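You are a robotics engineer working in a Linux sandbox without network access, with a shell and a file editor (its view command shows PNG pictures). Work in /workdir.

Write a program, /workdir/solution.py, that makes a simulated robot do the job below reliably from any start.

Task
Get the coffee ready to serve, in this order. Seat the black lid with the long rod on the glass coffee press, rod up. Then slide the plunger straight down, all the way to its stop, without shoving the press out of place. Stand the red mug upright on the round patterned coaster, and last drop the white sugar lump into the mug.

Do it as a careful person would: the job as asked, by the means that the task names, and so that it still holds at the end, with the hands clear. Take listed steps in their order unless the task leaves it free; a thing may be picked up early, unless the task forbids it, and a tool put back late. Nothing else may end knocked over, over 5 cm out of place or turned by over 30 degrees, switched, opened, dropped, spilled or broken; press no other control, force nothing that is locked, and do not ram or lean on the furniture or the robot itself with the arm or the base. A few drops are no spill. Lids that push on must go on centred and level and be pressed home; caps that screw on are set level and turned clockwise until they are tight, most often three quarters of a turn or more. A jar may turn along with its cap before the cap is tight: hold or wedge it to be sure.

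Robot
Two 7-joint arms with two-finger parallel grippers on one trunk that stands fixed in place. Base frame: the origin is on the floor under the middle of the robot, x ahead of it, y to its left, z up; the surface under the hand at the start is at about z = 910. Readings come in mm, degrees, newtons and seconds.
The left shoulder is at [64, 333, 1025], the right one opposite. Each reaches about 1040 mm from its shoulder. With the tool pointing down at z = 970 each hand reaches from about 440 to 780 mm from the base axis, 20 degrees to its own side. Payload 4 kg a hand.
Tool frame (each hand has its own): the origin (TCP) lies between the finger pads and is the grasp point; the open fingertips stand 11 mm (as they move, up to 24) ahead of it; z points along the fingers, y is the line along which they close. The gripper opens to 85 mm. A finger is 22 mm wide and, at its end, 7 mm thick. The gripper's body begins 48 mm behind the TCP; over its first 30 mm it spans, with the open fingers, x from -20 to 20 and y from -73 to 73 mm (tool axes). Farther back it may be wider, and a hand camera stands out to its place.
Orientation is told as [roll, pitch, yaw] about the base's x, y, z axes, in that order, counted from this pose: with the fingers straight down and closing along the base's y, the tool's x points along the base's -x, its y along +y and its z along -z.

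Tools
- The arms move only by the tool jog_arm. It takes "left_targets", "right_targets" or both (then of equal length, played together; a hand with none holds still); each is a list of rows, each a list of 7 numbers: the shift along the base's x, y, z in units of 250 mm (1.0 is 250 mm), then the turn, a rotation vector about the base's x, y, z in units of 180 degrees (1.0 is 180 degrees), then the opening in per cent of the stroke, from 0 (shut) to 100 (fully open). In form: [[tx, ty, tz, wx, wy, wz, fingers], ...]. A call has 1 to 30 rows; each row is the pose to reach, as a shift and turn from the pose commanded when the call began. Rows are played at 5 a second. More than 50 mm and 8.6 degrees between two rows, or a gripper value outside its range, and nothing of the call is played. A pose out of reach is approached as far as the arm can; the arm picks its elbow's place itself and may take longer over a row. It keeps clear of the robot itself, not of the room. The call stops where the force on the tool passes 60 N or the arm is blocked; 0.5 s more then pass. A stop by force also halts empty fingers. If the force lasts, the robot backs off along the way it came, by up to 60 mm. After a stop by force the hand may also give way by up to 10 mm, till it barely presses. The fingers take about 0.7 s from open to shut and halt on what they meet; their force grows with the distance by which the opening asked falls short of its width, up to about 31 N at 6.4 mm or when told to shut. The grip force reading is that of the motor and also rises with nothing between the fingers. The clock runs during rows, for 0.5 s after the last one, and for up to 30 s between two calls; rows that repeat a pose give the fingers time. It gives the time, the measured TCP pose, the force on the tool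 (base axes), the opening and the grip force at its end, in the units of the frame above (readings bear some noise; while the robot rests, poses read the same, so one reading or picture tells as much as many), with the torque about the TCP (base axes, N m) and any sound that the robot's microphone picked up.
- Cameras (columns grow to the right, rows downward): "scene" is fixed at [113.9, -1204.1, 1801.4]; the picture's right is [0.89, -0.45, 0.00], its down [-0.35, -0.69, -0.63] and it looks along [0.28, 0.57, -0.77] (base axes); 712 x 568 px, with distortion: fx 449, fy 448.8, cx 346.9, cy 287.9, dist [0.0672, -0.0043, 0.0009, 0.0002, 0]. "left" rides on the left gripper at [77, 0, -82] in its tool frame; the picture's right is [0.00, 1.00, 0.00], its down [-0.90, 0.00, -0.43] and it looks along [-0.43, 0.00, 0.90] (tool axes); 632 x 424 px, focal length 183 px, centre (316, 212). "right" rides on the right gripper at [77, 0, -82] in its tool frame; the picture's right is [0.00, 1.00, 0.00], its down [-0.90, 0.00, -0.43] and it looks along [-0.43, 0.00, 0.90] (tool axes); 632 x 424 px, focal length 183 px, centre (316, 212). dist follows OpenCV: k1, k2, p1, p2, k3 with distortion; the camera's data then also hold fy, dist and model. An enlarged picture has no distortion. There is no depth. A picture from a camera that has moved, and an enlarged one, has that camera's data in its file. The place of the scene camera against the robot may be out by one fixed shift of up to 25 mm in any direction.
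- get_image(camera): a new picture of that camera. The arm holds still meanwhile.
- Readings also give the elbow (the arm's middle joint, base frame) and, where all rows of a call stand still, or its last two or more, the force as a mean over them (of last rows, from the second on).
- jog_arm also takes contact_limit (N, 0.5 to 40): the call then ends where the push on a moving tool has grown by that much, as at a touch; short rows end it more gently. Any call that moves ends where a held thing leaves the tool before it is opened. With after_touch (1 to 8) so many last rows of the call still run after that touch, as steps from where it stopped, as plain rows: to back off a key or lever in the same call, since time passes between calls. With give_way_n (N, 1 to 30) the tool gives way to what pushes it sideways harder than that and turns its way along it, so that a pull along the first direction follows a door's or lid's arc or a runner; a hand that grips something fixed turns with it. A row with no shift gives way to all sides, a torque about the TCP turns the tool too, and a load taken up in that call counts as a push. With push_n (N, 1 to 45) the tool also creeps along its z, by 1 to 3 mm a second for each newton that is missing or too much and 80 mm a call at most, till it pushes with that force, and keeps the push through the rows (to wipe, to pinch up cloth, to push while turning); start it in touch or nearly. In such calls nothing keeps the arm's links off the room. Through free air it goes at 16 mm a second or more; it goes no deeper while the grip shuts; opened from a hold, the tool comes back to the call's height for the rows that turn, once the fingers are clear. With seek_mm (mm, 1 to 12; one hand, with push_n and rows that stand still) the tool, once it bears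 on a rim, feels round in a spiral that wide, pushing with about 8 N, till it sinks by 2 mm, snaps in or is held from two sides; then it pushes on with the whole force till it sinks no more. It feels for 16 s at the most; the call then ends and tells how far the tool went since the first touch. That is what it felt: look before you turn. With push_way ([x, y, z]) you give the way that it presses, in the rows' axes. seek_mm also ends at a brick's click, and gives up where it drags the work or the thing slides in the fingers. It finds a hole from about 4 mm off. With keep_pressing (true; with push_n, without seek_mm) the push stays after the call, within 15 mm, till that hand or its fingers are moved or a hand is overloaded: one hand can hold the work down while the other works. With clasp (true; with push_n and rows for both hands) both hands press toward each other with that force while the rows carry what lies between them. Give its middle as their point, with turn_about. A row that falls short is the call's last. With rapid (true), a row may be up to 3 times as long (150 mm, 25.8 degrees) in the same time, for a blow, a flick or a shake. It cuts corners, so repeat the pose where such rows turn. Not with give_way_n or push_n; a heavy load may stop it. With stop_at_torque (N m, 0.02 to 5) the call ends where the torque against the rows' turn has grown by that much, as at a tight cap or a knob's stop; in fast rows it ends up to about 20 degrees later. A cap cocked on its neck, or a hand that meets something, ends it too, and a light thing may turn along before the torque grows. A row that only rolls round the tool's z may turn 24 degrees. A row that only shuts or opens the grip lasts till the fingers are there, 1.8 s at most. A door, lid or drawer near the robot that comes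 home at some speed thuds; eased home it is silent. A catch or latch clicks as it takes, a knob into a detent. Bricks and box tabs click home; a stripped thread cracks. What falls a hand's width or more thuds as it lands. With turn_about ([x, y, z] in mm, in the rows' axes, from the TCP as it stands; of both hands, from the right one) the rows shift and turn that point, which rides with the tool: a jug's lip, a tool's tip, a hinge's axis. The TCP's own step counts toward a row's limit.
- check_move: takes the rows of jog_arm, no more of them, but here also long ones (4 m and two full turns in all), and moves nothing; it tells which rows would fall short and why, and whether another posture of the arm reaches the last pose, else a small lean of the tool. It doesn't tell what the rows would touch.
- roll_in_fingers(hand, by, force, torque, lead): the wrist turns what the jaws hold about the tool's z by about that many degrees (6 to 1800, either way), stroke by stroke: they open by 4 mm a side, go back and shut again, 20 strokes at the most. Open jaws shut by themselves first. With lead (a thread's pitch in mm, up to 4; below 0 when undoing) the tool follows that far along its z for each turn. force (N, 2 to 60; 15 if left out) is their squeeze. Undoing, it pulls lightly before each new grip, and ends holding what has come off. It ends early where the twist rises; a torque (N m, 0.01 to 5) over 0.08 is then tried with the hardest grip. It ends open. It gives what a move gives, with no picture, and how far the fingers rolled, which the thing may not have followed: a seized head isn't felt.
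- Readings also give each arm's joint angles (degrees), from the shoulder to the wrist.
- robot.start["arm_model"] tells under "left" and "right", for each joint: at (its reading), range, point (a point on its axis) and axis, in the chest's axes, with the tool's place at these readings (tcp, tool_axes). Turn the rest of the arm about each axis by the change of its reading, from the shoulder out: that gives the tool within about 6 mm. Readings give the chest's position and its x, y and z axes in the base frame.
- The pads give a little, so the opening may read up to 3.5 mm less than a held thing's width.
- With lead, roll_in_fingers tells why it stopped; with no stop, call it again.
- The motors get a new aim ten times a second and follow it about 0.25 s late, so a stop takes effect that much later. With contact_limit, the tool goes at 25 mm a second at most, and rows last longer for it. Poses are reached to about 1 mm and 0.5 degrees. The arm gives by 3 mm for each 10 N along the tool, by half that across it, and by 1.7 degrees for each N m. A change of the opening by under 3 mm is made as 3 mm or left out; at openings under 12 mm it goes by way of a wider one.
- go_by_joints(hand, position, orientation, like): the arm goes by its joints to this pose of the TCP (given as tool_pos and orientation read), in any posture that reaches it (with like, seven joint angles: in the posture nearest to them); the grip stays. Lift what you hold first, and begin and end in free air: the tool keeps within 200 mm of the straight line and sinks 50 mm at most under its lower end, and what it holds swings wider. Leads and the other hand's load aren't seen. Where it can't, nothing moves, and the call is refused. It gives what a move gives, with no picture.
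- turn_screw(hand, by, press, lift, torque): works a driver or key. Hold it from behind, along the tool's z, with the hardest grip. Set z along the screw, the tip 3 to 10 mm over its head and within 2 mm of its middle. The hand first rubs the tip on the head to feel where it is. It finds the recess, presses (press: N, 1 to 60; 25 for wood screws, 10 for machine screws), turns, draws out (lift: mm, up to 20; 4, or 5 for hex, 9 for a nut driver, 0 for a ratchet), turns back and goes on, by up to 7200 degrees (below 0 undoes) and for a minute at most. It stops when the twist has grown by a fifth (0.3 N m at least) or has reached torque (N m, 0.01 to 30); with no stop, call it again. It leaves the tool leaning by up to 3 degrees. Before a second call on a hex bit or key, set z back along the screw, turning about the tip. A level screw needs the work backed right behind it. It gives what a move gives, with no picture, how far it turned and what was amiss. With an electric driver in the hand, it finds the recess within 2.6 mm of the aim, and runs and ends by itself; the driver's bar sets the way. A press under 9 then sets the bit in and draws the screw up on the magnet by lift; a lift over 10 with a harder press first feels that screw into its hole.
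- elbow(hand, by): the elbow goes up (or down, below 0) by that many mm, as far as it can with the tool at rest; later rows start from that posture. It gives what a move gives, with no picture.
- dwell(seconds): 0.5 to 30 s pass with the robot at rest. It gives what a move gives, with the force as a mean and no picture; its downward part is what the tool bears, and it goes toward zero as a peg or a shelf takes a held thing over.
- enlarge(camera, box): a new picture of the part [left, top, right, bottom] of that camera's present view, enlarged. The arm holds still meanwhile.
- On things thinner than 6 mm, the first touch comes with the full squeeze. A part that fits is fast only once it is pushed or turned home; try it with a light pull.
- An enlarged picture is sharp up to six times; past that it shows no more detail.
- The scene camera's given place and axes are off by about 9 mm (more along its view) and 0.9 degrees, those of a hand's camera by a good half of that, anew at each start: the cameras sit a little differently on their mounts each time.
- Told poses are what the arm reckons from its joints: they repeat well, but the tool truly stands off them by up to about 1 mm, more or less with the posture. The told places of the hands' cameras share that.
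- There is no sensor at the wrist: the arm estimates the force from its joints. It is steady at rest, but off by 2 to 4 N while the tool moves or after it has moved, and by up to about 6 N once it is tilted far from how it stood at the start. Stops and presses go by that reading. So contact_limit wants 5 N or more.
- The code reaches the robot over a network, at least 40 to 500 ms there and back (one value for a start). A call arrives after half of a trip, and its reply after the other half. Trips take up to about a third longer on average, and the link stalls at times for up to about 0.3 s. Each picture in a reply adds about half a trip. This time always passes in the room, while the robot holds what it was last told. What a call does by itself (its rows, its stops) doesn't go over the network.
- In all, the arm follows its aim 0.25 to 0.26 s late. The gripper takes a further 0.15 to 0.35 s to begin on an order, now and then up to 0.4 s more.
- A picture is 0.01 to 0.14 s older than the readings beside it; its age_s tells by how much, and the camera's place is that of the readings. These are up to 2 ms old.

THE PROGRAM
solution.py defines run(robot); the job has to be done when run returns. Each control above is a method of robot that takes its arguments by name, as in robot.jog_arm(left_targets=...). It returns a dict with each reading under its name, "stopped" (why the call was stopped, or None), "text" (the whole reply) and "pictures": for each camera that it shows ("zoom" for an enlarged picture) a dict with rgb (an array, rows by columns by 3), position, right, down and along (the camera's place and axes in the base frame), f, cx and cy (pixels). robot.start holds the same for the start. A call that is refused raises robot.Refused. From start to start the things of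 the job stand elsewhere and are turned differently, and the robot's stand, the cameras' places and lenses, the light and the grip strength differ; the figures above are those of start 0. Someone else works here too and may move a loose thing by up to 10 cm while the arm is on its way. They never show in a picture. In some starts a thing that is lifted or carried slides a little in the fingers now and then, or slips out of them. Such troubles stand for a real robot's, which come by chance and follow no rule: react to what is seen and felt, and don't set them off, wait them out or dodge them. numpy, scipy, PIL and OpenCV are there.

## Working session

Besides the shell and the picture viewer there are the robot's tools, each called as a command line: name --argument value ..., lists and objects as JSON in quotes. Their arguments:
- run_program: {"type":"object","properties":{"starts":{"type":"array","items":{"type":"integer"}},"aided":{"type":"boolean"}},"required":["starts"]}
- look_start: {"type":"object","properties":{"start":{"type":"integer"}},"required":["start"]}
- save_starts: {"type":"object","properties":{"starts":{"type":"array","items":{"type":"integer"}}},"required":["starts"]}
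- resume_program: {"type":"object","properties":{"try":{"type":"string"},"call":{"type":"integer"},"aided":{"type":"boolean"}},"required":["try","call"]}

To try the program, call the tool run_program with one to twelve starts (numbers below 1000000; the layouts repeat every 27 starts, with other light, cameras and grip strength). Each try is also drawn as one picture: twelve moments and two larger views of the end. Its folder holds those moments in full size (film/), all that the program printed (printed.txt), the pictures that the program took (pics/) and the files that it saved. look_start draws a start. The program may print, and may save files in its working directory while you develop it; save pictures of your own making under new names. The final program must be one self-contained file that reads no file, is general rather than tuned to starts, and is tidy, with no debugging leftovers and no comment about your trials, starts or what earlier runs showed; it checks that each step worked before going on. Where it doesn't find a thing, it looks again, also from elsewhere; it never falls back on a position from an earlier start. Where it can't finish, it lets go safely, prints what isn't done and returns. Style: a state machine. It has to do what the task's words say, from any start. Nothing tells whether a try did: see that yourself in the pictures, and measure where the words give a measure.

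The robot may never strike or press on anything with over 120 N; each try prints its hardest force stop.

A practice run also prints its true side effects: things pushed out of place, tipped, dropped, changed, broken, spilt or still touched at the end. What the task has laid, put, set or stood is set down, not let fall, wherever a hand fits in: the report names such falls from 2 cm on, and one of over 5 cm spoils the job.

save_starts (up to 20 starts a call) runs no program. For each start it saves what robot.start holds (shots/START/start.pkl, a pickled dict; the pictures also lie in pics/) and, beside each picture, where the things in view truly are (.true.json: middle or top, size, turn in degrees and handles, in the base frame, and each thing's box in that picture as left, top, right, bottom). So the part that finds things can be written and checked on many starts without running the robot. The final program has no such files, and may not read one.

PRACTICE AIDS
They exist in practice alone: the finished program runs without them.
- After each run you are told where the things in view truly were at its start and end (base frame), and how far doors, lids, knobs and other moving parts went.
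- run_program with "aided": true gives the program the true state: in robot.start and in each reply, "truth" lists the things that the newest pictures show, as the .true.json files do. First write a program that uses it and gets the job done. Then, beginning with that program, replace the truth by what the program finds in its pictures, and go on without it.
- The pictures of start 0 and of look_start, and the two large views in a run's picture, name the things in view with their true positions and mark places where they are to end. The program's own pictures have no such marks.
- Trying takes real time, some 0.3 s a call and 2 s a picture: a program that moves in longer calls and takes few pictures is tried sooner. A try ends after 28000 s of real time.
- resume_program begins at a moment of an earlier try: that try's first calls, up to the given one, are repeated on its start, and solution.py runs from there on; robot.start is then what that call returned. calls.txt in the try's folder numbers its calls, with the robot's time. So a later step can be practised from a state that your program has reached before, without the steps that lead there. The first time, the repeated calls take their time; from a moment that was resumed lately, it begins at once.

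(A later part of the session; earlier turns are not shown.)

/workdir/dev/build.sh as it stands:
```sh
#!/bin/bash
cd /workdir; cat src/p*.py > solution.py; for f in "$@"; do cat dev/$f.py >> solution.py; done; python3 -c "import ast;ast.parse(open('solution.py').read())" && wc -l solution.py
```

run_program --starts '[100,101,102,103,104,105,106,107,108,109]'

```text
start 100: the program ran to its end; ended at 319 s after 185 calls; force stops 0; side effects: coaster was pushed out of place; picture: runs/028_start100/film.png
truly, at the start (base frame, mm): cafetiere lid middle [536.0, 270.0, 930.0], turned -177.0 degrees; cafetiere middle [371.0, 477.0, 992.0], turned 150.0 degrees; cafetiere plunger middle [536.0, 270.0, 1002.0], slid to 0.5 (shut 0.0, open 130.0); mug middle [781.0, 345.0, 955.0], turned 177.0 degrees; coaster middle [754.0, 505.0, 913.0], turned -24.0 degrees; sugar lump middle [911.0, 282.0, 916.0], turned -81.0 degrees; pepper mill head middle [342.0, 588.0, 1144.0], turned to 0.0 degrees (shut 0.0, open 360.0); radio volume knob middle [301.0, 686.0, 1206.0], turned to 0.0 degrees (shut 0.0, open 140.0); radio tuning knob middle [363.0, 686.0, 1206.0], turned to 0.0 degrees (shut 0.0, open 180.0); pepper mill middle [342.0, 588.0, 1012.0], turned 0.0 degrees; spice jar middle [293.0, 550.0, 952.0], turned 0.0 degrees; radio middle [332.0, 730.0, 1235.0], turned 0.0 degrees; spice jar middle [462.0, 580.0, 975.0], turned 0.0 degrees; recipe tin lid middle [357.0, 735.0, 1098.0], turned 0.0 degrees; oil bottle middle [527.0, 550.0, 1005.0], turned 0.0 degrees; vinegar bottle middle [602.0, 550.0, 1042.0], turned 0.0 degrees
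truly, at the end (base frame, mm): cafetiere lid middle [391.0, 465.0, 1083.0], turned -69.0 degrees; cafetiere middle [371.0, 477.0, 992.0], turned 150.0 degrees; cafetiere plunger middle [391.0, 465.0, 1026.0], slid to 130.0 (shut 0.0, open 130.0); mug middle [764.0, 579.0, 961.0], turned -125.0 degrees; coaster middle [773.0, 595.0, 913.0], turned -10.0 degrees; sugar lump middle [761.0, 591.0, 928.0], turned -62.0 degrees; vinegar bottle middle [602.0, 550.0, 1042.0], turned 0.0 degrees; oil bottle middle [527.0, 550.0, 1005.0], turned 0.0 degrees; sauce bottle middle [587.0, 650.0, 1020.0], turned 0.0 degrees; cooking spoon middle [869.0, 638.0, 1054.0], turned 174.0 degrees; spice jar middle [462.0, 580.0, 975.0], turned 0.0 degrees; cooking spoon middle [864.0, 653.0, 1049.0], turned 176.0 degrees; pepper mill head middle [342.0, 588.0, 1144.0], turned to 0.0 degrees (shut 0.0, open 360.0); ale flagon middle [669.0, 729.0, 1049.0], turned -12.0 degrees; oil bottle middle [512.0, 720.0, 1055.0], turned 0.0 degrees; pepper mill middle [342.0, 588.0, 1012.0], turned 0.0 degrees
truly, parts that move: cafetiere plunger slides from 0 (shut) to 130 (open) mm: 0.5 at the start, 0.5 to 130 on the way, 130 at the end; pepper mill head turns from 0 (shut) to 360 (open) degrees: 0 at the start, 0 to 0 on the way, 0 at the end; radio volume knob turns from 0 (shut) to 140 (open) degrees: 0 at the start, 0 to 0 on the way, 0 at the end; radio tuning knob turns from 0 (shut) to 180 (open) degrees: 0 at the start, 0 to 0 on the way, 0 at the end; pan drawer slides from 0 (shut) to 400 (open) mm: 0 at the start, 0 to 0 on the way, 0 at the end; narrow drawer slides from 0 (shut) to 400 (open) mm: 0 at the start, 0 to 0 on the way, 0 at the end; radio socket switch turns from 0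 (shut) to 50 (open) degrees: 50 at the start, 50 to 50 on the way, 50 at the end
Could not stand the mug on the coaster: a move was stopped: stopped in row 7 (left hand): the held thing left the tool; the commanded pose is now the measured one
Could not pick up the mug: a move was stopped: stopped in row 7 (left hand): the held thing left the tool; the commanded pose is now the measured one
The coffee is ready.

start 101: the program ran to its end; ended at 387 s after 226 calls; force stops 0; side effects: none; picture: runs/028_start101/film.png
truly, at the start (base frame, mm): cafetiere lid middle [337.0, 331.0, 930.0], turned -170.0 degrees; cafetiere middle [321.0, 527.0, 992.0], turned 150.0 degrees; cafetiere plunger middle [337.0, 331.0, 1002.0], slid to 0.5 (shut 0.0, open 130.0); mug middle [721.0, 383.0, 955.0], turned -174.0 degrees; coaster middle [897.0, 520.0, 913.0], turned -31.0 degrees; sugar lump middle [551.0, 500.0, 916.0], turned -134.0 degrees; pepper mill head middle [292.0, 638.0, 1144.0], turned to 0.0 degrees (shut 0.0, open 360.0); pepper mill middle [292.0, 638.0, 1012.0], turned 0.0 degrees; spice jar middle [243.0, 600.0, 952.0], turned 0.0 degrees; radio tuning knob middle [313.0, 736.0, 1206.0], turned to 0.0 degrees (shut 0.0, open 180.0); radio volume knob middle [251.0, 736.0, 1206.0], turned to 0.0 degrees (shut 0.0, open 140.0); oil bottle middle [477.0, 600.0, 1005.0], turned 0.0 degrees; spice jar middle [412.0, 630.0, 975.0], turned 0.0 degrees; vinegar bottle middle [552.0, 600.0, 1042.0], turned 0.0 degrees; radio middle [282.0, 780.0, 1235.0], turned 0.0 degrees
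truly, at the end (base frame, mm): cafetiere lid middle [342.0, 515.0, 1083.0], turned -105.0 degrees; cafetiere middle [321.0, 527.0, 992.0], turned 150.0 degrees; cafetiere plunger middle [342.0, 515.0, 1026.0], slid to 130.0 (shut 0.0, open 130.0); mug middle [721.0, 383.0, 955.0], turned -174.0 degrees; coaster middle [897.0, 520.0, 913.0], turned -31.0 degrees; sugar lump middle [551.0, 500.0, 916.0], turned -134.0 degrees; vinegar bottle middle [552.0, 600.0, 1042.0], turned 0.0 degrees; cooking spoon middle [817.0, 676.0, 1053.0], turned -178.0 degrees; cooking spoon middle [815.0, 701.0, 1049.0], turned 177.0 degrees; oil bottle middle [477.0, 600.0, 1005.0], turned 0.0 degrees; sauce bottle middle [537.0, 700.0, 1020.0], turned 0.0 degrees; cooking spoon middle [869.0, 715.0, 1051.0], turned 0.0 degrees; utensil crock middle [842.0, 700.0, 995.0], turned 0.0 degrees; spice jar middle [412.0, 630.0, 975.0], turned 0.0 degrees; pan drawer middle [762.0, 494.0, 777.0], slid to 0.0 (shut 0.0, open 400.0)
truly, parts that move: cafetiere plunger slides from 0 (shut) to 130 (open) mm: 0.5 at the start, 0.4 to 130 on the way, 130 at the end; pepper mill head turns from 0 (shut) to 360 (open) degrees: 0 at the start, 0 to 0 on the way, 0 at the end; radio tuning knob turns from 0 (shut) to 180 (open) degrees: 0 at the start, 0 to 0 on the way, 0 at the end; radio volume knob turns from 0 (shut) to 140 (open) degrees: 0 at the start, 0 to 0 on the way, 0 at the end; narrow drawer slides from 0 (shut) to 400 (open) mm: 0 at the start, 0 to 0 on the way, 0 at the end; pan drawer slides from 0 (shut) to 400 (open) mm: 0 at the start, 0 to 0 on the way, 0 at the end
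Could not pick up the mug: there is no safe way to carry the mug
Could not pick up the mug: there is no safe way to carry the mug
Could not pick up the mug: there is no safe way to carry the mug
Could not pick up the mug: there is no safe way to carry the mug
Could not pick up the mug: there is no safe way to carry the mug
Could not pick up the mug: there is no safe way to carry the mug
Could not pick up the mug: there is no safe way to carry the mug
Could not pick up the mug: there is no safe way to carry the mug
Could not pick up the mug: there is no safe way to carry the mug
Could not pick up the mug: there is no safe way to carry the mug
Not done: pick up the mug; stand the mug on the coaster; see the mug standing on the coaster; pick up the sugar; drop the sugar into the mug; see the sugar in the mug

start 102: the program ran to its end; ended at 252 s after 139 calls; force stops 0; side effects: none; picture: runs/028_start102/film.png
truly, at the start (base frame, mm): cafetiere lid middle [490.0, -487.0, 930.0], turned -96.0 degrees; cafetiere middle [527.0, -271.0, 992.0], turned 60.0 degrees; cafetiere plunger middle [490.0, -487.0, 1002.0], slid to 0.5 (shut 0.0, open 130.0); mug middle [533.0, -651.0, 955.0], turned -146.0 degrees; coaster middle [410.0, -966.0, 913.0], turned 38.0 degrees; sugar lump middle [306.0, -754.0, 916.0], turned -139.0 degrees; pepper mill head middle [638.0, -242.0, 1144.0], turned to 0.0 degrees (shut 0.0, open 360.0); spice jar middle [600.0, -193.0, 952.0], turned -90.0 degrees; oil bottle middle [600.0, -427.0, 1005.0], turned -90.0 degrees; pepper mill middle [638.0, -242.0, 1012.0], turned -90.0 degrees; vinegar bottle middle [600.0, -502.0, 1042.0], turned -90.0 degrees; radio volume knob middle [736.0, -201.0, 1206.0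], turned to 0.0 degrees (shut 0.0, open 140.0); spice jar middle [630.0, -362.0, 975.0], turned -90.0 degrees; radio tuning knob middle [736.0, -263.0, 1206.0], turned to 0.0 degrees (shut 0.0, open 180.0); radio middle [780.0, -232.0, 1235.0], turned -90.0 degrees
truly, at the end (base frame, mm): cafetiere lid middle [516.0, -292.0, 1083.0], turned -51.0 degrees; cafetiere middle [527.0, -271.0, 992.0], turned 60.0 degrees; cafetiere plunger middle [516.0, -292.0, 1026.0], slid to 130.0 (shut 0.0, open 130.0); mug middle [393.0, -958.0, 961.0], turned 153.0 degrees; coaster middle [410.0, -966.0, 913.0], turned 38.0 degrees; sugar lump middle [424.0, -988.0, 930.0], turned -138.0 degrees; cooking spoon middle [676.0, -767.0, 1053.0], turned 92.0 degrees; cooking spoon middle [701.0, -764.0, 1049.0], turned 87.0 degrees; cooking spoon middle [715.0, -819.0, 1051.0], turned -90.0 degrees; vinegar bottle middle [600.0, -502.0, 1042.0], turned -90.0 degrees; utensil crock middle [700.0, -792.0, 995.0], turned -90.0 degrees; pan drawer middle [494.0, -712.0, 777.0], slid to 0.0 (shut 0.0, open 400.0)
truly, parts that move: cafetiere plunger slides from 0 (shut) to 130 (open) mm: 0.5 at the start, 0.4 to 130 on the way, 130 at the end; pepper mill head turns from 0 (shut) to 360 (open) degrees: 0 at the start, 0 to 0 on the way, 0 at the end; radio volume knob turns from 0 (shut) to 140 (open) degrees: 0 at the start, 0 to 0 on the way, 0 at the end; radio tuning knob turns from 0 (shut) to 180 (open) degrees: 0 at the start, 0 to 0 on the way, 0 at the end; pan drawer slides from 0 (shut) to 400 (open) mm: 0 at the start, 0 to 0 on the way, 0 at the end; narrow drawer slides from 0 (shut) to 400 (open) mm: 0 at the start, 0 to 0 on the way, 0 at the end
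The coffee is ready.

start 103: the program ran to its end; ended at 283 s after 145 calls; force stops 0; side effects: none; picture: runs/028_start103/film.png
truly, at the start (base frame, mm): cafetiere lid middle [418.0, -583.0, 930.0], turned 167.0 degrees; cafetiere middle [527.0, -271.0, 992.0], turned 60.0 degrees; cafetiere plunger middle [418.0, -583.0, 1002.0], slid to 0.5 (shut 0.0, open 130.0); mug middle [458.0, -725.0, 955.0], turned -157.0 degrees; coaster middle [362.0, -973.0, 913.0], turned 63.0 degrees; sugar lump middle [299.0, -487.0, 916.0], turned -138.0 degrees; pepper mill head middle [638.0, -242.0, 1144.0], turned to 0.0 degrees (shut 0.0, open 360.0); spice jar middle [600.0, -193.0, 952.0], turned -90.0 degrees; pepper mill middle [638.0, -242.0, 1012.0], turned -90.0 degrees; radio volume knob middle [736.0, -201.0, 1206.0], turned to 0.0 degrees (shut 0.0, open 140.0); radio tuning knob middle [736.0, -263.0, 1206.0], turned to 0.0 degrees (shut 0.0, open 180.0); oil bottle middle [600.0, -427.0, 1005.0], turned -90.0 degrees; vinegar bottle middle [600.0, -502.0, 1042.0], turned -90.0 degrees; spice jar middle [630.0, -362.0, 975.0], turned -90.0 degrees; radio middle [780.0, -232.0, 1235.0], turned -90.0 degrees
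truly, at the end (base frame, mm): cafetiere lid middle [514.0, -293.0, 1083.0], turned -137.0 degrees; cafetiere middle [527.0, -271.0, 992.0], turned 60.0 degrees; cafetiere plunger middle [514.0, -293.0, 1026.0], slid to 130.0 (shut 0.0, open 130.0); mug middle [346.0, -963.0, 961.0], turned 149.0 degrees; coaster middle [362.0, -973.0, 913.0], turned 63.0 degrees; sugar lump middle [371.0, -997.0, 930.0], turned -166.0 degrees; cooking spoon middle [676.0, -767.0, 1053.0], turned 92.0 degrees; cooking spoon middle [701.0, -764.0, 1049.0], turned 87.0 degrees
truly, parts that move: cafetiere plunger slides from 0 (shut) to 130 (open) mm: 0.5 at the start, 0.4 to 130 on the way, 130 at the end; pepper mill head turns from 0 (shut) to 360 (open) degrees: 0 at the start, 0 to 0 on the way, 0 at the end; radio volume knob turns from 0 (shut) to 140 (open) degrees: 0 at the start, 0 to 0 on the way, 0 at the end; radio tuning knob turns from 0 (shut) to 180 (open) degrees: 0 at the start, 0 to 0 on the way, 0 at the end; pan drawer slides from 0 (shut) to 400 (open) mm: 0 at the start, 0 to 0 on the way, 0 at the end; narrow drawer slides from 0 (shut) to 400 (open) mm: 0 at the start, 0 to 0 on the way, 0 at the end; baking drawer slides from 0 (shut) to 400 (open) mm: 0 at the start, 0 to 0 on the way, 0 at the end
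The coffee is ready.

start 104: the program ran to its end; ended at 329 s after 162 calls; force stops 0; side effects: none; picture: runs/028_start104/film.png
truly, at the start (base frame, mm): cafetiere lid middle [496.0, 351.0, 930.0], turned -163.0 degrees; cafetiere middle [321.0, 477.0, 992.0], turned 150.0 degrees; cafetiere plunger middle [496.0, 351.0, 1002.0], slid to 0.5 (shut 0.0, open 130.0); mug middle [652.0, 333.0, 955.0], turned -43.0 degrees; coaster middle [804.0, 304.0, 913.0], turned 49.0 degrees; sugar lump middle [670.0, 489.0, 916.0], turned -84.0 degrees; pepper mill head middle [292.0, 588.0, 1144.0], turned to 0.0 degrees (shut 0.0, open 360.0); pepper mill middle [292.0, 588.0, 1012.0], turned 0.0 degrees; spice jar middle [243.0, 550.0, 952.0], turned 0.0 degrees; oil bottle middle [477.0, 550.0, 1005.0], turned 0.0 degrees; spice jar middle [412.0, 580.0, 975.0], turned 0.0 degrees; radio tuning knob middle [313.0, 686.0, 1206.0], turned to 0.0 degrees (shut 0.0, open 180.0); radio volume knob middle [251.0, 686.0, 1206.0], turned to 0.0 degrees (shut 0.0, open 140.0); vinegar bottle middle [552.0, 550.0, 1042.0], turned 0.0 degrees; radio middle [282.0, 730.0, 1235.0], turned 0.0 degrees; recipe tin lid middle [307.0, 735.0, 1098.0], turned 0.0 degrees
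truly, at the end (base frame, mm): cafetiere lid middle [343.0, 464.0, 1083.0], turned -65.0 degrees; cafetiere middle [321.0, 477.0, 992.0], turned 150.0 degrees; cafetiere plunger middle [343.0, 464.0, 1026.0], slid to 130.0 (shut 0.0, open 130.0); mug middle [817.0, 289.0, 961.0], turned -51.0 degrees; coaster middle [805.0, 304.0, 913.0], turned 49.0 degrees; sugar lump middle [828.0, 302.0, 932.0], turned -174.0 degrees; vinegar bottle middle [552.0, 550.0, 1042.0], turned 0.0 degrees; oil bottle middle [477.0, 550.0, 1005.0], turned 0.0 degrees; spice jar middle [412.0, 580.0, 975.0], turned 0.0 degrees; cooking spoon middle [817.0, 626.0, 1053.0], turned -178.0 degrees; sauce bottle middle [537.0, 650.0, 1020.0], turned 0.0 degrees; pepper mill head middle [292.0, 588.0, 1144.0], turned to 0.0 degrees (shut 0.0, open 360.0); cooking spoon middle [815.0, 651.0, 1049.0], turned 177.0 degrees
truly, parts that move: cafetiere plunger slides from 0 (shut) to 130 (open) mm: 0.5 at the start, 0.4 to 130 on the way, 130 at the end; pepper mill head turns from 0 (shut) to 360 (open) degrees: 0 at the start, 0 to 0 on the way, 0 at the end; radio tuning knob turns from 0 (shut) to 180 (open) degrees: 0 at the start, 0 to 0 on the way, 0 at the end; radio volume knob turns from 0 (shut) to 140 (open) degrees: 0 at the start, 0 to 0 on the way, 0 at the end; pan drawer slides from 0 (shut) to 400 (open) mm: 0 at the start, 0 to 0 on the way, 0 at the end; narrow drawer slides from 0 (shut) to 400 (open) mm: 0 at the start, 0 to 0 on the way, 0 at the end
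Could not look over the counter: a move was stopped: stopped (left hand): the arm was blocked (upper arm on something outside); the commanded pose is now the measured one
The coffee is ready.

start 105: the program ran to its end; ended at 312 s after 161 calls; force stops 0; side effects: none; picture: runs/028_start105/film.png
truly, at the start (base frame, mm): cafetiere lid middle [758.0, 283.0, 930.0], turned 163.0 degrees; cafetiere middle [321.0, 477.0, 992.0], turned 150.0 degrees; cafetiere plunger middle [758.0, 283.0, 1002.0], slid to 0.5 (shut 0.0, open 130.0); mug middle [522.0, 350.0, 955.0], turned -126.0 degrees; coaster middle [1027.0, 357.0, 913.0], turned 129.0 degrees; sugar lump middle [830.0, 422.0, 916.0], turned 66.0 degrees; pepper mill head middle [292.0, 588.0, 1144.0], turned to 0.0 degrees (shut 0.0, open 360.0); pepper mill middle [292.0, 588.0, 1012.0], turned 0.0 degrees; radio tuning knob middle [313.0, 686.0, 1206.0], turned to 0.0 degrees (shut 0.0, open 180.0); radio volume knob middle [251.0, 686.0, 1206.0], turned to 0.0 degrees (shut 0.0, open 140.0); spice jar middle [243.0, 550.0, 952.0], turned 0.0 degrees; oil bottle middle [477.0, 550.0, 1005.0], turned 0.0 degrees; spice jar middle [412.0, 580.0, 975.0], turned 0.0 degrees; radio middle [282.0, 730.0, 1235.0], turned 0.0 degrees; vinegar bottle middle [552.0, 550.0, 1042.0], turned 0.0 degrees; recipe tin lid middle [307.0, 735.0, 1098.0], turned 0.0 degrees
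truly, at the end (base frame, mm): cafetiere lid middle [342.0, 465.0, 1083.0], turned -116.0 degrees; cafetiere middle [321.0, 477.0, 992.0], turned 150.0 degrees; cafetiere plunger middle [342.0, 465.0, 1026.0], slid to 130.0 (shut 0.0, open 130.0); mug middle [1012.0, 365.0, 961.0], turned 160.0 degrees; coaster middle [1027.0, 357.0, 913.0], turned 129.0 degrees; sugar lump middle [1046.0, 365.0, 930.0], turned -22.0 degrees; cooking spoon middle [817.0, 626.0, 1053.0], turned -178.0 degrees; cooking spoon middle [815.0, 651.0, 1049.0], turned 177.0 degrees; cooking spoon middle [869.0, 665.0, 1051.0], turned 0.0 degrees; utensil crock middle [842.0, 650.0, 995.0], turned 0.0 degrees; vinegar bottle middle [552.0, 550.0, 1042.0], turned 0.0 degrees; pan drawer middle [762.0, 444.0, 777.0], slid to 0.0 (shut 0.0, open 400.0); oil bottle middle [477.0, 550.0, 1005.0], turned 0.0 degrees; sauce bottle middle [537.0, 650.0, 1020.0], turned 0.0 degrees
truly, parts that move: cafetiere plunger slides from 0 (shut) to 130 (open) mm: 0.5 at the start, 0.3 to 130 on the way, 130 at the end; pepper mill head turns from 0 (shut) to 360 (open) degrees: 0 at the start, 0 to 0 on the way, 0 at the end; radio tuning knob turns from 0 (shut) to 180 (open) degrees: 0 at the start, 0 to 0 on the way, 0 at the end; radio volume knob turns from 0 (shut) to 140 (open) degrees: 0 at the start, 0 to 0 on the way, 0 at the end; pan drawer slides from 0 (shut) to 400 (open) mm: 0 at the start, 0 to 0 on the way, 0 at the end; narrow drawer slides from 0 (shut) to 400 (open) mm: 0 at the start, 0 to 0 on the way, 0 at the end; baking drawer slides from 0 (shut) to 400 (open) mm: 0 at the start, 0 to 0 on the way, 0 at the end
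The coffee is ready.

start 106: the program ran to its end; ended at 263 s after 157 calls; force stops 0; side effects: none; picture: runs/028_start106/film.png
truly, at the start (base frame, mm): cafetiere lid middle [335.0, -264.0, 930.0], turned 72.0 degrees; cafetiere middle [527.0, -271.0, 992.0], turned 60.0 degrees; cafetiere plunger middle [335.0, -264.0, 1002.0], slid to 0.5 (shut 0.0, open 130.0); mug middle [559.0, -681.0, 955.0], turned 98.0 degrees; coaster middle [437.0, -945.0, 913.0], turned -19.0 degrees; sugar lump middle [301.0, -837.0, 916.0], turned 96.0 degrees; pepper mill head middle [638.0, -242.0, 1144.0], turned to 0.0 degrees (shut 0.0, open 360.0); spice jar middle [600.0, -193.0, 952.0], turned -90.0 degrees; oil bottle middle [600.0, -427.0, 1005.0], turned -90.0 degrees; pepper mill middle [638.0, -242.0, 1012.0], turned -90.0 degrees; vinegar bottle middle [600.0, -502.0, 1042.0], turned -90.0 degrees; spice jar middle [630.0, -362.0, 975.0], turned -90.0 degrees; radio volume knob middle [736.0, -201.0, 1206.0], turned to 0.0 degrees (shut 0.0, open 140.0); radio tuning knob middle [736.0, -263.0, 1206.0], turned to 0.0 degrees (shut 0.0, open 180.0); radio middle [780.0, -232.0, 1235.0], turned -90.0 degrees
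truly, at the end (base frame, mm): cafetiere lid middle [515.0, -291.0, 1083.0], turned 47.0 degrees; cafetiere middle [527.0, -271.0, 992.0], turned 60.0 degrees; cafetiere plunger middle [515.0, -291.0, 1026.0], slid to 130.0 (shut 0.0, open 130.0); mug middle [438.0, -927.0, 961.0], turned 86.0 degrees; coaster middle [437.0, -945.0, 913.0], turned -19.0 degrees; sugar lump middle [449.0, -962.0, 930.0], turned -95.0 degrees; cooking spoon middle [676.0, -767.0, 1053.0], turned 92.0 degrees; cooking spoon middle [701.0, -764.0, 1049.0], turned 87.0 degrees; vinegar bottle middle [600.0, -502.0, 1042.0], turned -90.0 degrees; cooking spoon middle [715.0, -819.0, 1051.0], turned -90.0 degrees; utensil crock middle [700.0, -792.0, 995.0], turned -90.0 degrees; pan drawer middle [494.0, -712.0, 777.0], slid to 0.0 (shut 0.0, open 400.0)
truly, parts that move: cafetiere plunger slides from 0 (shut) to 130 (open) mm: 0.5 at the start, 0.5 to 130 on the way, 130 at the end; pepper mill head turns from 0 (shut) to 360 (open) degrees: 0 at the start, 0 to 0 on the way, 0 at the end; radio volume knob turns from 0 (shut) to 140 (open) degrees: 0 at the start, 0 to 0 on the way, 0 at the end; radio tuning knob turns from 0 (shut) to 180 (open) degrees: 0 at the start, 0 to 0 on the way, 0 at the end; pan drawer slides from 0 (shut) to 400 (open) mm: 0 at the start, 0 to 0 on the way, 0 at the end; narrow drawer slides from 0 (shut) to 400 (open) mm: 0 at the start, 0 to 0 on the way, 0 at the end; baking drawer slides from 0 (shut) to 400 (open) mm: 0 at the start, 0 to 0 on the way, 0 at the end
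Could not pick up the mug: a move was stopped: stopped in row 7 (right hand): the held thing left the tool; the commanded pose is now the measured one
Could not stand the mug on the coaster: a move was stopped: stopped in row 8 (right hand): the held thing left the tool; the commanded pose is now the measured one
The coffee is ready.

start 107: the program ran to its end; ended at 277 s after 140 calls; force stops 0; side effects: none; picture: runs/028_start107/film.png
truly, at the start (base frame, mm): cafetiere lid middle [570.0, 433.0, 930.0], turned -1.0 degrees; cafetiere middle [371.0, 477.0, 992.0], turned 150.0 degrees; cafetiere plunger middle [570.0, 433.0, 1002.0], slid to 0.5 (shut 0.0, open 130.0); mug middle [738.0, 502.0, 955.0], turned -67.0 degrees; coaster middle [930.0, 399.0, 913.0], turned 107.0 degrees; sugar lump middle [718.0, 293.0, 916.0], turned 176.0 degrees; pepper mill head middle [342.0, 588.0, 1144.0], turned to 0.0 degrees (shut 0.0, open 360.0); pepper mill middle [342.0, 588.0, 1012.0], turned 0.0 degrees; radio tuning knob middle [363.0, 686.0, 1206.0], turned to 0.0 degrees (shut 0.0, open 180.0); radio volume knob middle [301.0, 686.0, 1206.0], turned to 0.0 degrees (shut 0.0, open 140.0); spice jar middle [293.0, 550.0, 952.0], turned 0.0 degrees; spice jar middle [462.0, 580.0, 975.0], turned 0.0 degrees; radio middle [332.0, 730.0, 1235.0], turned 0.0 degrees; oil bottle middle [527.0, 550.0, 1005.0], turned 0.0 degrees; recipe tin lid middle [357.0, 735.0, 1098.0], turned 0.0 degrees; vinegar bottle middle [602.0, 550.0, 1042.0], turned 0.0 degrees
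truly, at the end (base frame, mm): cafetiere lid middle [391.0, 466.0, 1083.0], turned 25.0 degrees; cafetiere middle [371.0, 477.0, 992.0], turned 150.0 degrees; cafetiere plunger middle [391.0, 466.0, 1026.0], slid to 130.0 (shut 0.0, open 130.0); mug middle [914.0, 388.0, 961.0], turned -147.0 degrees; coaster middle [930.0, 399.0, 913.0], turned 107.0 degrees; sugar lump middle [940.0, 398.0, 930.0], turned -146.0 degrees; vinegar bottle middle [602.0, 550.0, 1042.0], turned 0.0 degrees; cooking spoon middle [867.0, 626.0, 1053.0], turned -178.0 degrees; cooking spoon middle [864.0, 651.0, 1049.0], turned 177.0 degrees; oil bottle middle [527.0, 550.0, 1005.0], turned 0.0 degrees; sauce bottle middle [587.0, 650.0, 1020.0], turned 0.0 degrees; spice jar middle [462.0, 580.0, 975.0], turned 0.0 degrees; utensil crock middle [892.0, 650.0, 995.0], turned 0.0 degrees; cooking spoon middle [919.0, 665.0, 1051.0], turned 0.0 degrees; ale flagon middle [669.0, 728.0, 1049.0], turned -12.0 degrees; pepper mill head middle [342.0, 588.0, 1144.0], turned to 0.0 degrees (shut 0.0, open 360.0)
truly, parts that move: cafetiere plunger slides from 0 (shut) to 130 (open) mm: 0.5 at the start, 0.4 to 130 on the way, 130 at the end; pepper mill head turns from 0 (shut) to 360 (open) degrees: 0 at the start, 0 to 0 on the way, 0 at the end; radio tuning knob turns from 0 (shut) to 180 (open) degrees: 0 at the start, 0 to 0 on the way, 0 at the end; radio volume knob turns from 0 (shut) to 140 (open) degrees: 0 at the start, 0 to 0 on the way, 0 at the end; pan drawer slides from 0 (shut) to 400 (open) mm: 0 at the start, 0 to 0 on the way, 0 at the end; narrow drawer slides from 0 (shut) to 400 (open) mm: 0 at the start, 0 to 0 on the way, 0 at the end
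The coffee is ready.

start 108: the program ran to its end; ended at 249 s after 148 calls; force stops 0; side effects: none; picture: runs/028_start108/film.png
truly, at the start (base frame, mm): cafetiere lid middle [360.0, -643.0, 930.0], turned -15.0 degrees; cafetiere middle [527.0, -271.0, 992.0], turned 60.0 degrees; cafetiere plunger middle [360.0, -643.0, 1002.0], slid to 0.5 (shut 0.0, open 130.0); mug middle [466.0, -874.0, 955.0], turned 55.0 degrees; coaster middle [325.0, -995.0, 913.0], turned -62.0 degrees; sugar lump middle [306.0, -744.0, 916.0], turned 172.0 degrees; vinegar bottle middle [600.0, -502.0, 1042.0], turned -90.0 degrees; pepper mill head middle [638.0, -242.0, 1144.0], turned to 0.0 degrees (shut 0.0, open 360.0); oil bottle middle [600.0, -427.0, 1005.0], turned -90.0 degrees; spice jar middle [600.0, -193.0, 952.0], turned -90.0 degrees; spice jar middle [630.0, -362.0, 975.0], turned -90.0 degrees; pepper mill middle [638.0, -242.0, 1012.0], turned -90.0 degrees; radio volume knob middle [736.0, -201.0, 1206.0], turned to 0.0 degrees (shut 0.0, open 140.0); sauce bottle middle [700.0, -487.0, 1020.0], turned -90.0 degrees; radio tuning knob middle [736.0, -263.0, 1206.0], turned to 0.0 degrees (shut 0.0, open 180.0); radio middle [780.0, -232.0, 1235.0], turned -90.0 degrees
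truly, at the end (base frame, mm): cafetiere lid middle [514.0, -292.0, 1083.0], turned 56.0 degrees; cafetiere middle [527.0, -271.0, 992.0], turned 60.0 degrees; cafetiere plunger middle [514.0, -292.0, 1026.0], slid to 130.0 (shut 0.0, open 130.0); mug middle [328.0, -977.0, 961.0], turned 80.0 degrees; coaster middle [325.0, -995.0, 913.0], turned -62.0 degrees; sugar lump middle [334.0, -1008.0, 928.0], turned -158.0 degrees; cooking spoon middle [676.0, -767.0, 1053.0], turned 92.0 degrees
truly, parts that move: cafetiere plunger slides from 0 (shut) to 130 (open) mm: 0.5 at the start, 0.4 to 130 on the way, 130 at the end; pepper mill head turns from 0 (shut) to 360 (open) degrees: 0 at the start, 0 to 0 on the way, 0 at the end; radio volume knob turns from 0 (shut) to 140 (open) degrees: 0 at the start, 0 to 0 on the way, 0 at the end; radio tuning knob turns from 0 (shut) to 180 (open) degrees: 0 at the start, 0 to 0 on the way, 0 at the end; pan drawer slides from 0 (shut) to 400 (open) mm: 0 at the start, 0 to 0 on the way, 0 at the end; narrow drawer slides from 0 (shut) to 400 (open) mm: 0 at the start, 0 to 0 on the way, 0 at the end; baking drawer slides from 0 (shut) to 400 (open) mm: 0 at the start, 0 to 0 on the way, 0 at the end
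The coffee is ready.

start 109: the program ran to its end; ended at 677 s after 367 calls; force stops 0; side effects: none; picture: runs/028_start109/film.png
truly, at the start (base frame, mm): cafetiere lid middle [457.0, 365.0, 930.0], turned 50.0 degrees; cafetiere middle [321.0, 527.0, 992.0], turned 150.0 degrees; cafetiere plunger middle [457.0, 365.0, 1002.0], slid to 0.5 (shut 0.0, open 130.0); mug middle [888.0, 451.0, 955.0], turned 146.0 degrees; coaster middle [873.0, 319.0, 913.0], turned 91.0 degrees; sugar lump middle [669.0, 424.0, 916.0], turned 114.0 degrees; pepper mill head middle [292.0, 638.0, 1144.0], turned to 0.0 degrees (shut 0.0, open 360.0); pepper mill middle [292.0, 638.0, 1012.0], turned 0.0 degrees; radio tuning knob middle [313.0, 736.0, 1206.0], turned to 0.0 degrees (shut 0.0, open 180.0); radio volume knob middle [251.0, 736.0, 1206.0], turned to 0.0 degrees (shut 0.0, open 140.0); spice jar middle [243.0, 600.0, 952.0], turned 0.0 degrees; spice jar middle [412.0, 630.0, 975.0], turned 0.0 degrees; oil bottle middle [477.0, 600.0, 1005.0], turned 0.0 degrees; radio middle [282.0, 780.0, 1235.0], turned 0.0 degrees; vinegar bottle middle [552.0, 600.0, 1042.0], turned 0.0 degrees; recipe tin lid middle [307.0, 785.0, 1098.0], turned 0.0 degrees
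truly, at the end (base frame, mm): cafetiere lid middle [343.0, 515.0, 1083.0], turned 142.0 degrees; cafetiere middle [321.0, 527.0, 992.0], turned 150.0 degrees; cafetiere plunger middle [343.0, 515.0, 1026.0], slid to 130.0 (shut 0.0, open 130.0); mug middle [888.0, 451.0, 955.0], turned 146.0 degrees; coaster middle [873.0, 319.0, 913.0], turned 91.0 degrees; sugar lump middle [669.0, 424.0, 916.0], turned 114.0 degrees; cooking spoon middle [817.0, 676.0, 1053.0], turned -178.0 degrees; cooking spoon middle [815.0, 701.0, 1049.0], turned 177.0 degrees; vinegar bottle middle [552.0, 600.0, 1042.0], turned 0.0 degrees; cooking spoon middle [869.0, 715.0, 1051.0], turned 0.0 degrees; utensil crock middle [842.0, 700.0, 995.0], turned 0.0 degrees; pan drawer middle [762.0, 494.0, 777.0], slid to 0.0 (shut 0.0, open 400.0); oil bottle middle [477.0, 600.0, 1005.0], turned 0.0 degrees
truly, parts that move: cafetiere plunger slides from 0 (shut) to 130 (open) mm: 0.5 at the start, 0.4 to 130 on the way, 130 at the end; pepper mill head turns from 0 (shut) to 360 (open) degrees: 0 at the start, 0 to 0 on the way, 0 at the end; radio tuning knob turns from 0 (shut) to 180 (open) degrees: 0 at the start, 0 to 0 on the way, 0 at the end; radio volume knob turns from 0 (shut) to 140 (open) degrees: 0 at the start, 0 to 0 on the way, 0 at the end; pan drawer slides from 0 (shut) to 400 (open) mm: 0 at the start, 0 to 0 on the way, 0 at the end; narrow drawer slides from 0 (shut) to 400 (open) mm: 0 at the start, 0 to 0 on the way, 0 at the end
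Could not seat the lid on the press: the lid has shifted in the fingers
Could not pick up the mug: there is no safe way to carry the mug
Could not pick up the mug: there is no safe way to carry the mug
Could not pick up the mug: there is no safe way to carry the mug
Could not pick up the mug: there is no safe way to carry the mug
Could not pick up the mug: there is no safe way to carry the mug
Could not pick up the mug: there is no safe way to carry the mug
Could not pick up the mug: there is no safe way to carry the mug
Could not pick up the mug: there is no safe way to carry the mug
Could not pick up the mug: there is no safe way to carry the mug
Could not pick up the mug: there is no safe way to carry the mug
Not done: pick up the mug; stand the mug on the coaster; see the mug standing on the coaster; pick up the sugar; drop the sugar into the mug; see the sugar in the mug
```

```bash
cd /workdir; dev/build.sh harness; head -30 runs/028_start104/calls.txt | tr '\n' ';'; ls runs/028_start104/pics | head -20 | tr '\n' ' '; cat dev/t8.py
```

```text
1545 solution.py
1 3.5 s jog_arm;2 6.6 s jog_arm;3 10.0 s go_by_joints;4 12.0 s jog_arm;5 13.9 s jog_arm;6 17.5 s jog_arm;7 21.6 s jog_arm;8 30.0 s go_by_joints;9 30.4 s get_image;10 33.2 s jog_arm;11 33.7 s get_image;12 37.2 s jog_arm;13 39.3 s jog_arm;14 39.7 s get_image;15 42.7 s jog_arm;16 45.3 s go_by_joints;17 46.8 s jog_arm;18 49.3 s jog_arm;19 49.7 s get_image;20 52.9 s jog_arm;21 54.5 s go_by_joints;22 56.8 s jog_arm;23 57.2 s get_image;24 63.5 s jog_arm;25 66.4 s jog_arm;26 66.8 s get_image;27 67.6 s enlarge;28 71.2 s jog_arm;29 73.0 s go_by_joints;30 75.9 s jog_arm;000_left.json 000_left.png 000_right.json 000_right.png 000_scene.json 000_scene.png 013_left.json 013_left.png 015_left.json 015_left.png 019_left.json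 019_left.png 026_left.json 026_left.png 031_left.json 031_left.png 035_left.json 035_left.png 036_zoom.json 036_zoom.png exec(open('dev/lib.py').read())
run=sys.argv[1]; ims=[];lab=[]
d=recs(run); sh=np.array([64,333 if d['side']=='left' else -333,1025.]); room=Room(sh,[sh])
marks=[int(a) for a in sys.argv[2:]]
for i,r in enumerate(d['rec']):
    if r['pic']['f']<200 and not r['load']: room.carve(d['view'](i))
    if i in marks:
        im=roomimg(room.heights,d['room'][1],room.grid.corner,d['rec'][6]['T']); ims.append(im[150:480]); lab.append(str(i))
mont(ims,'view/b.png',3,ims[0].shape[1],330,lab)
```

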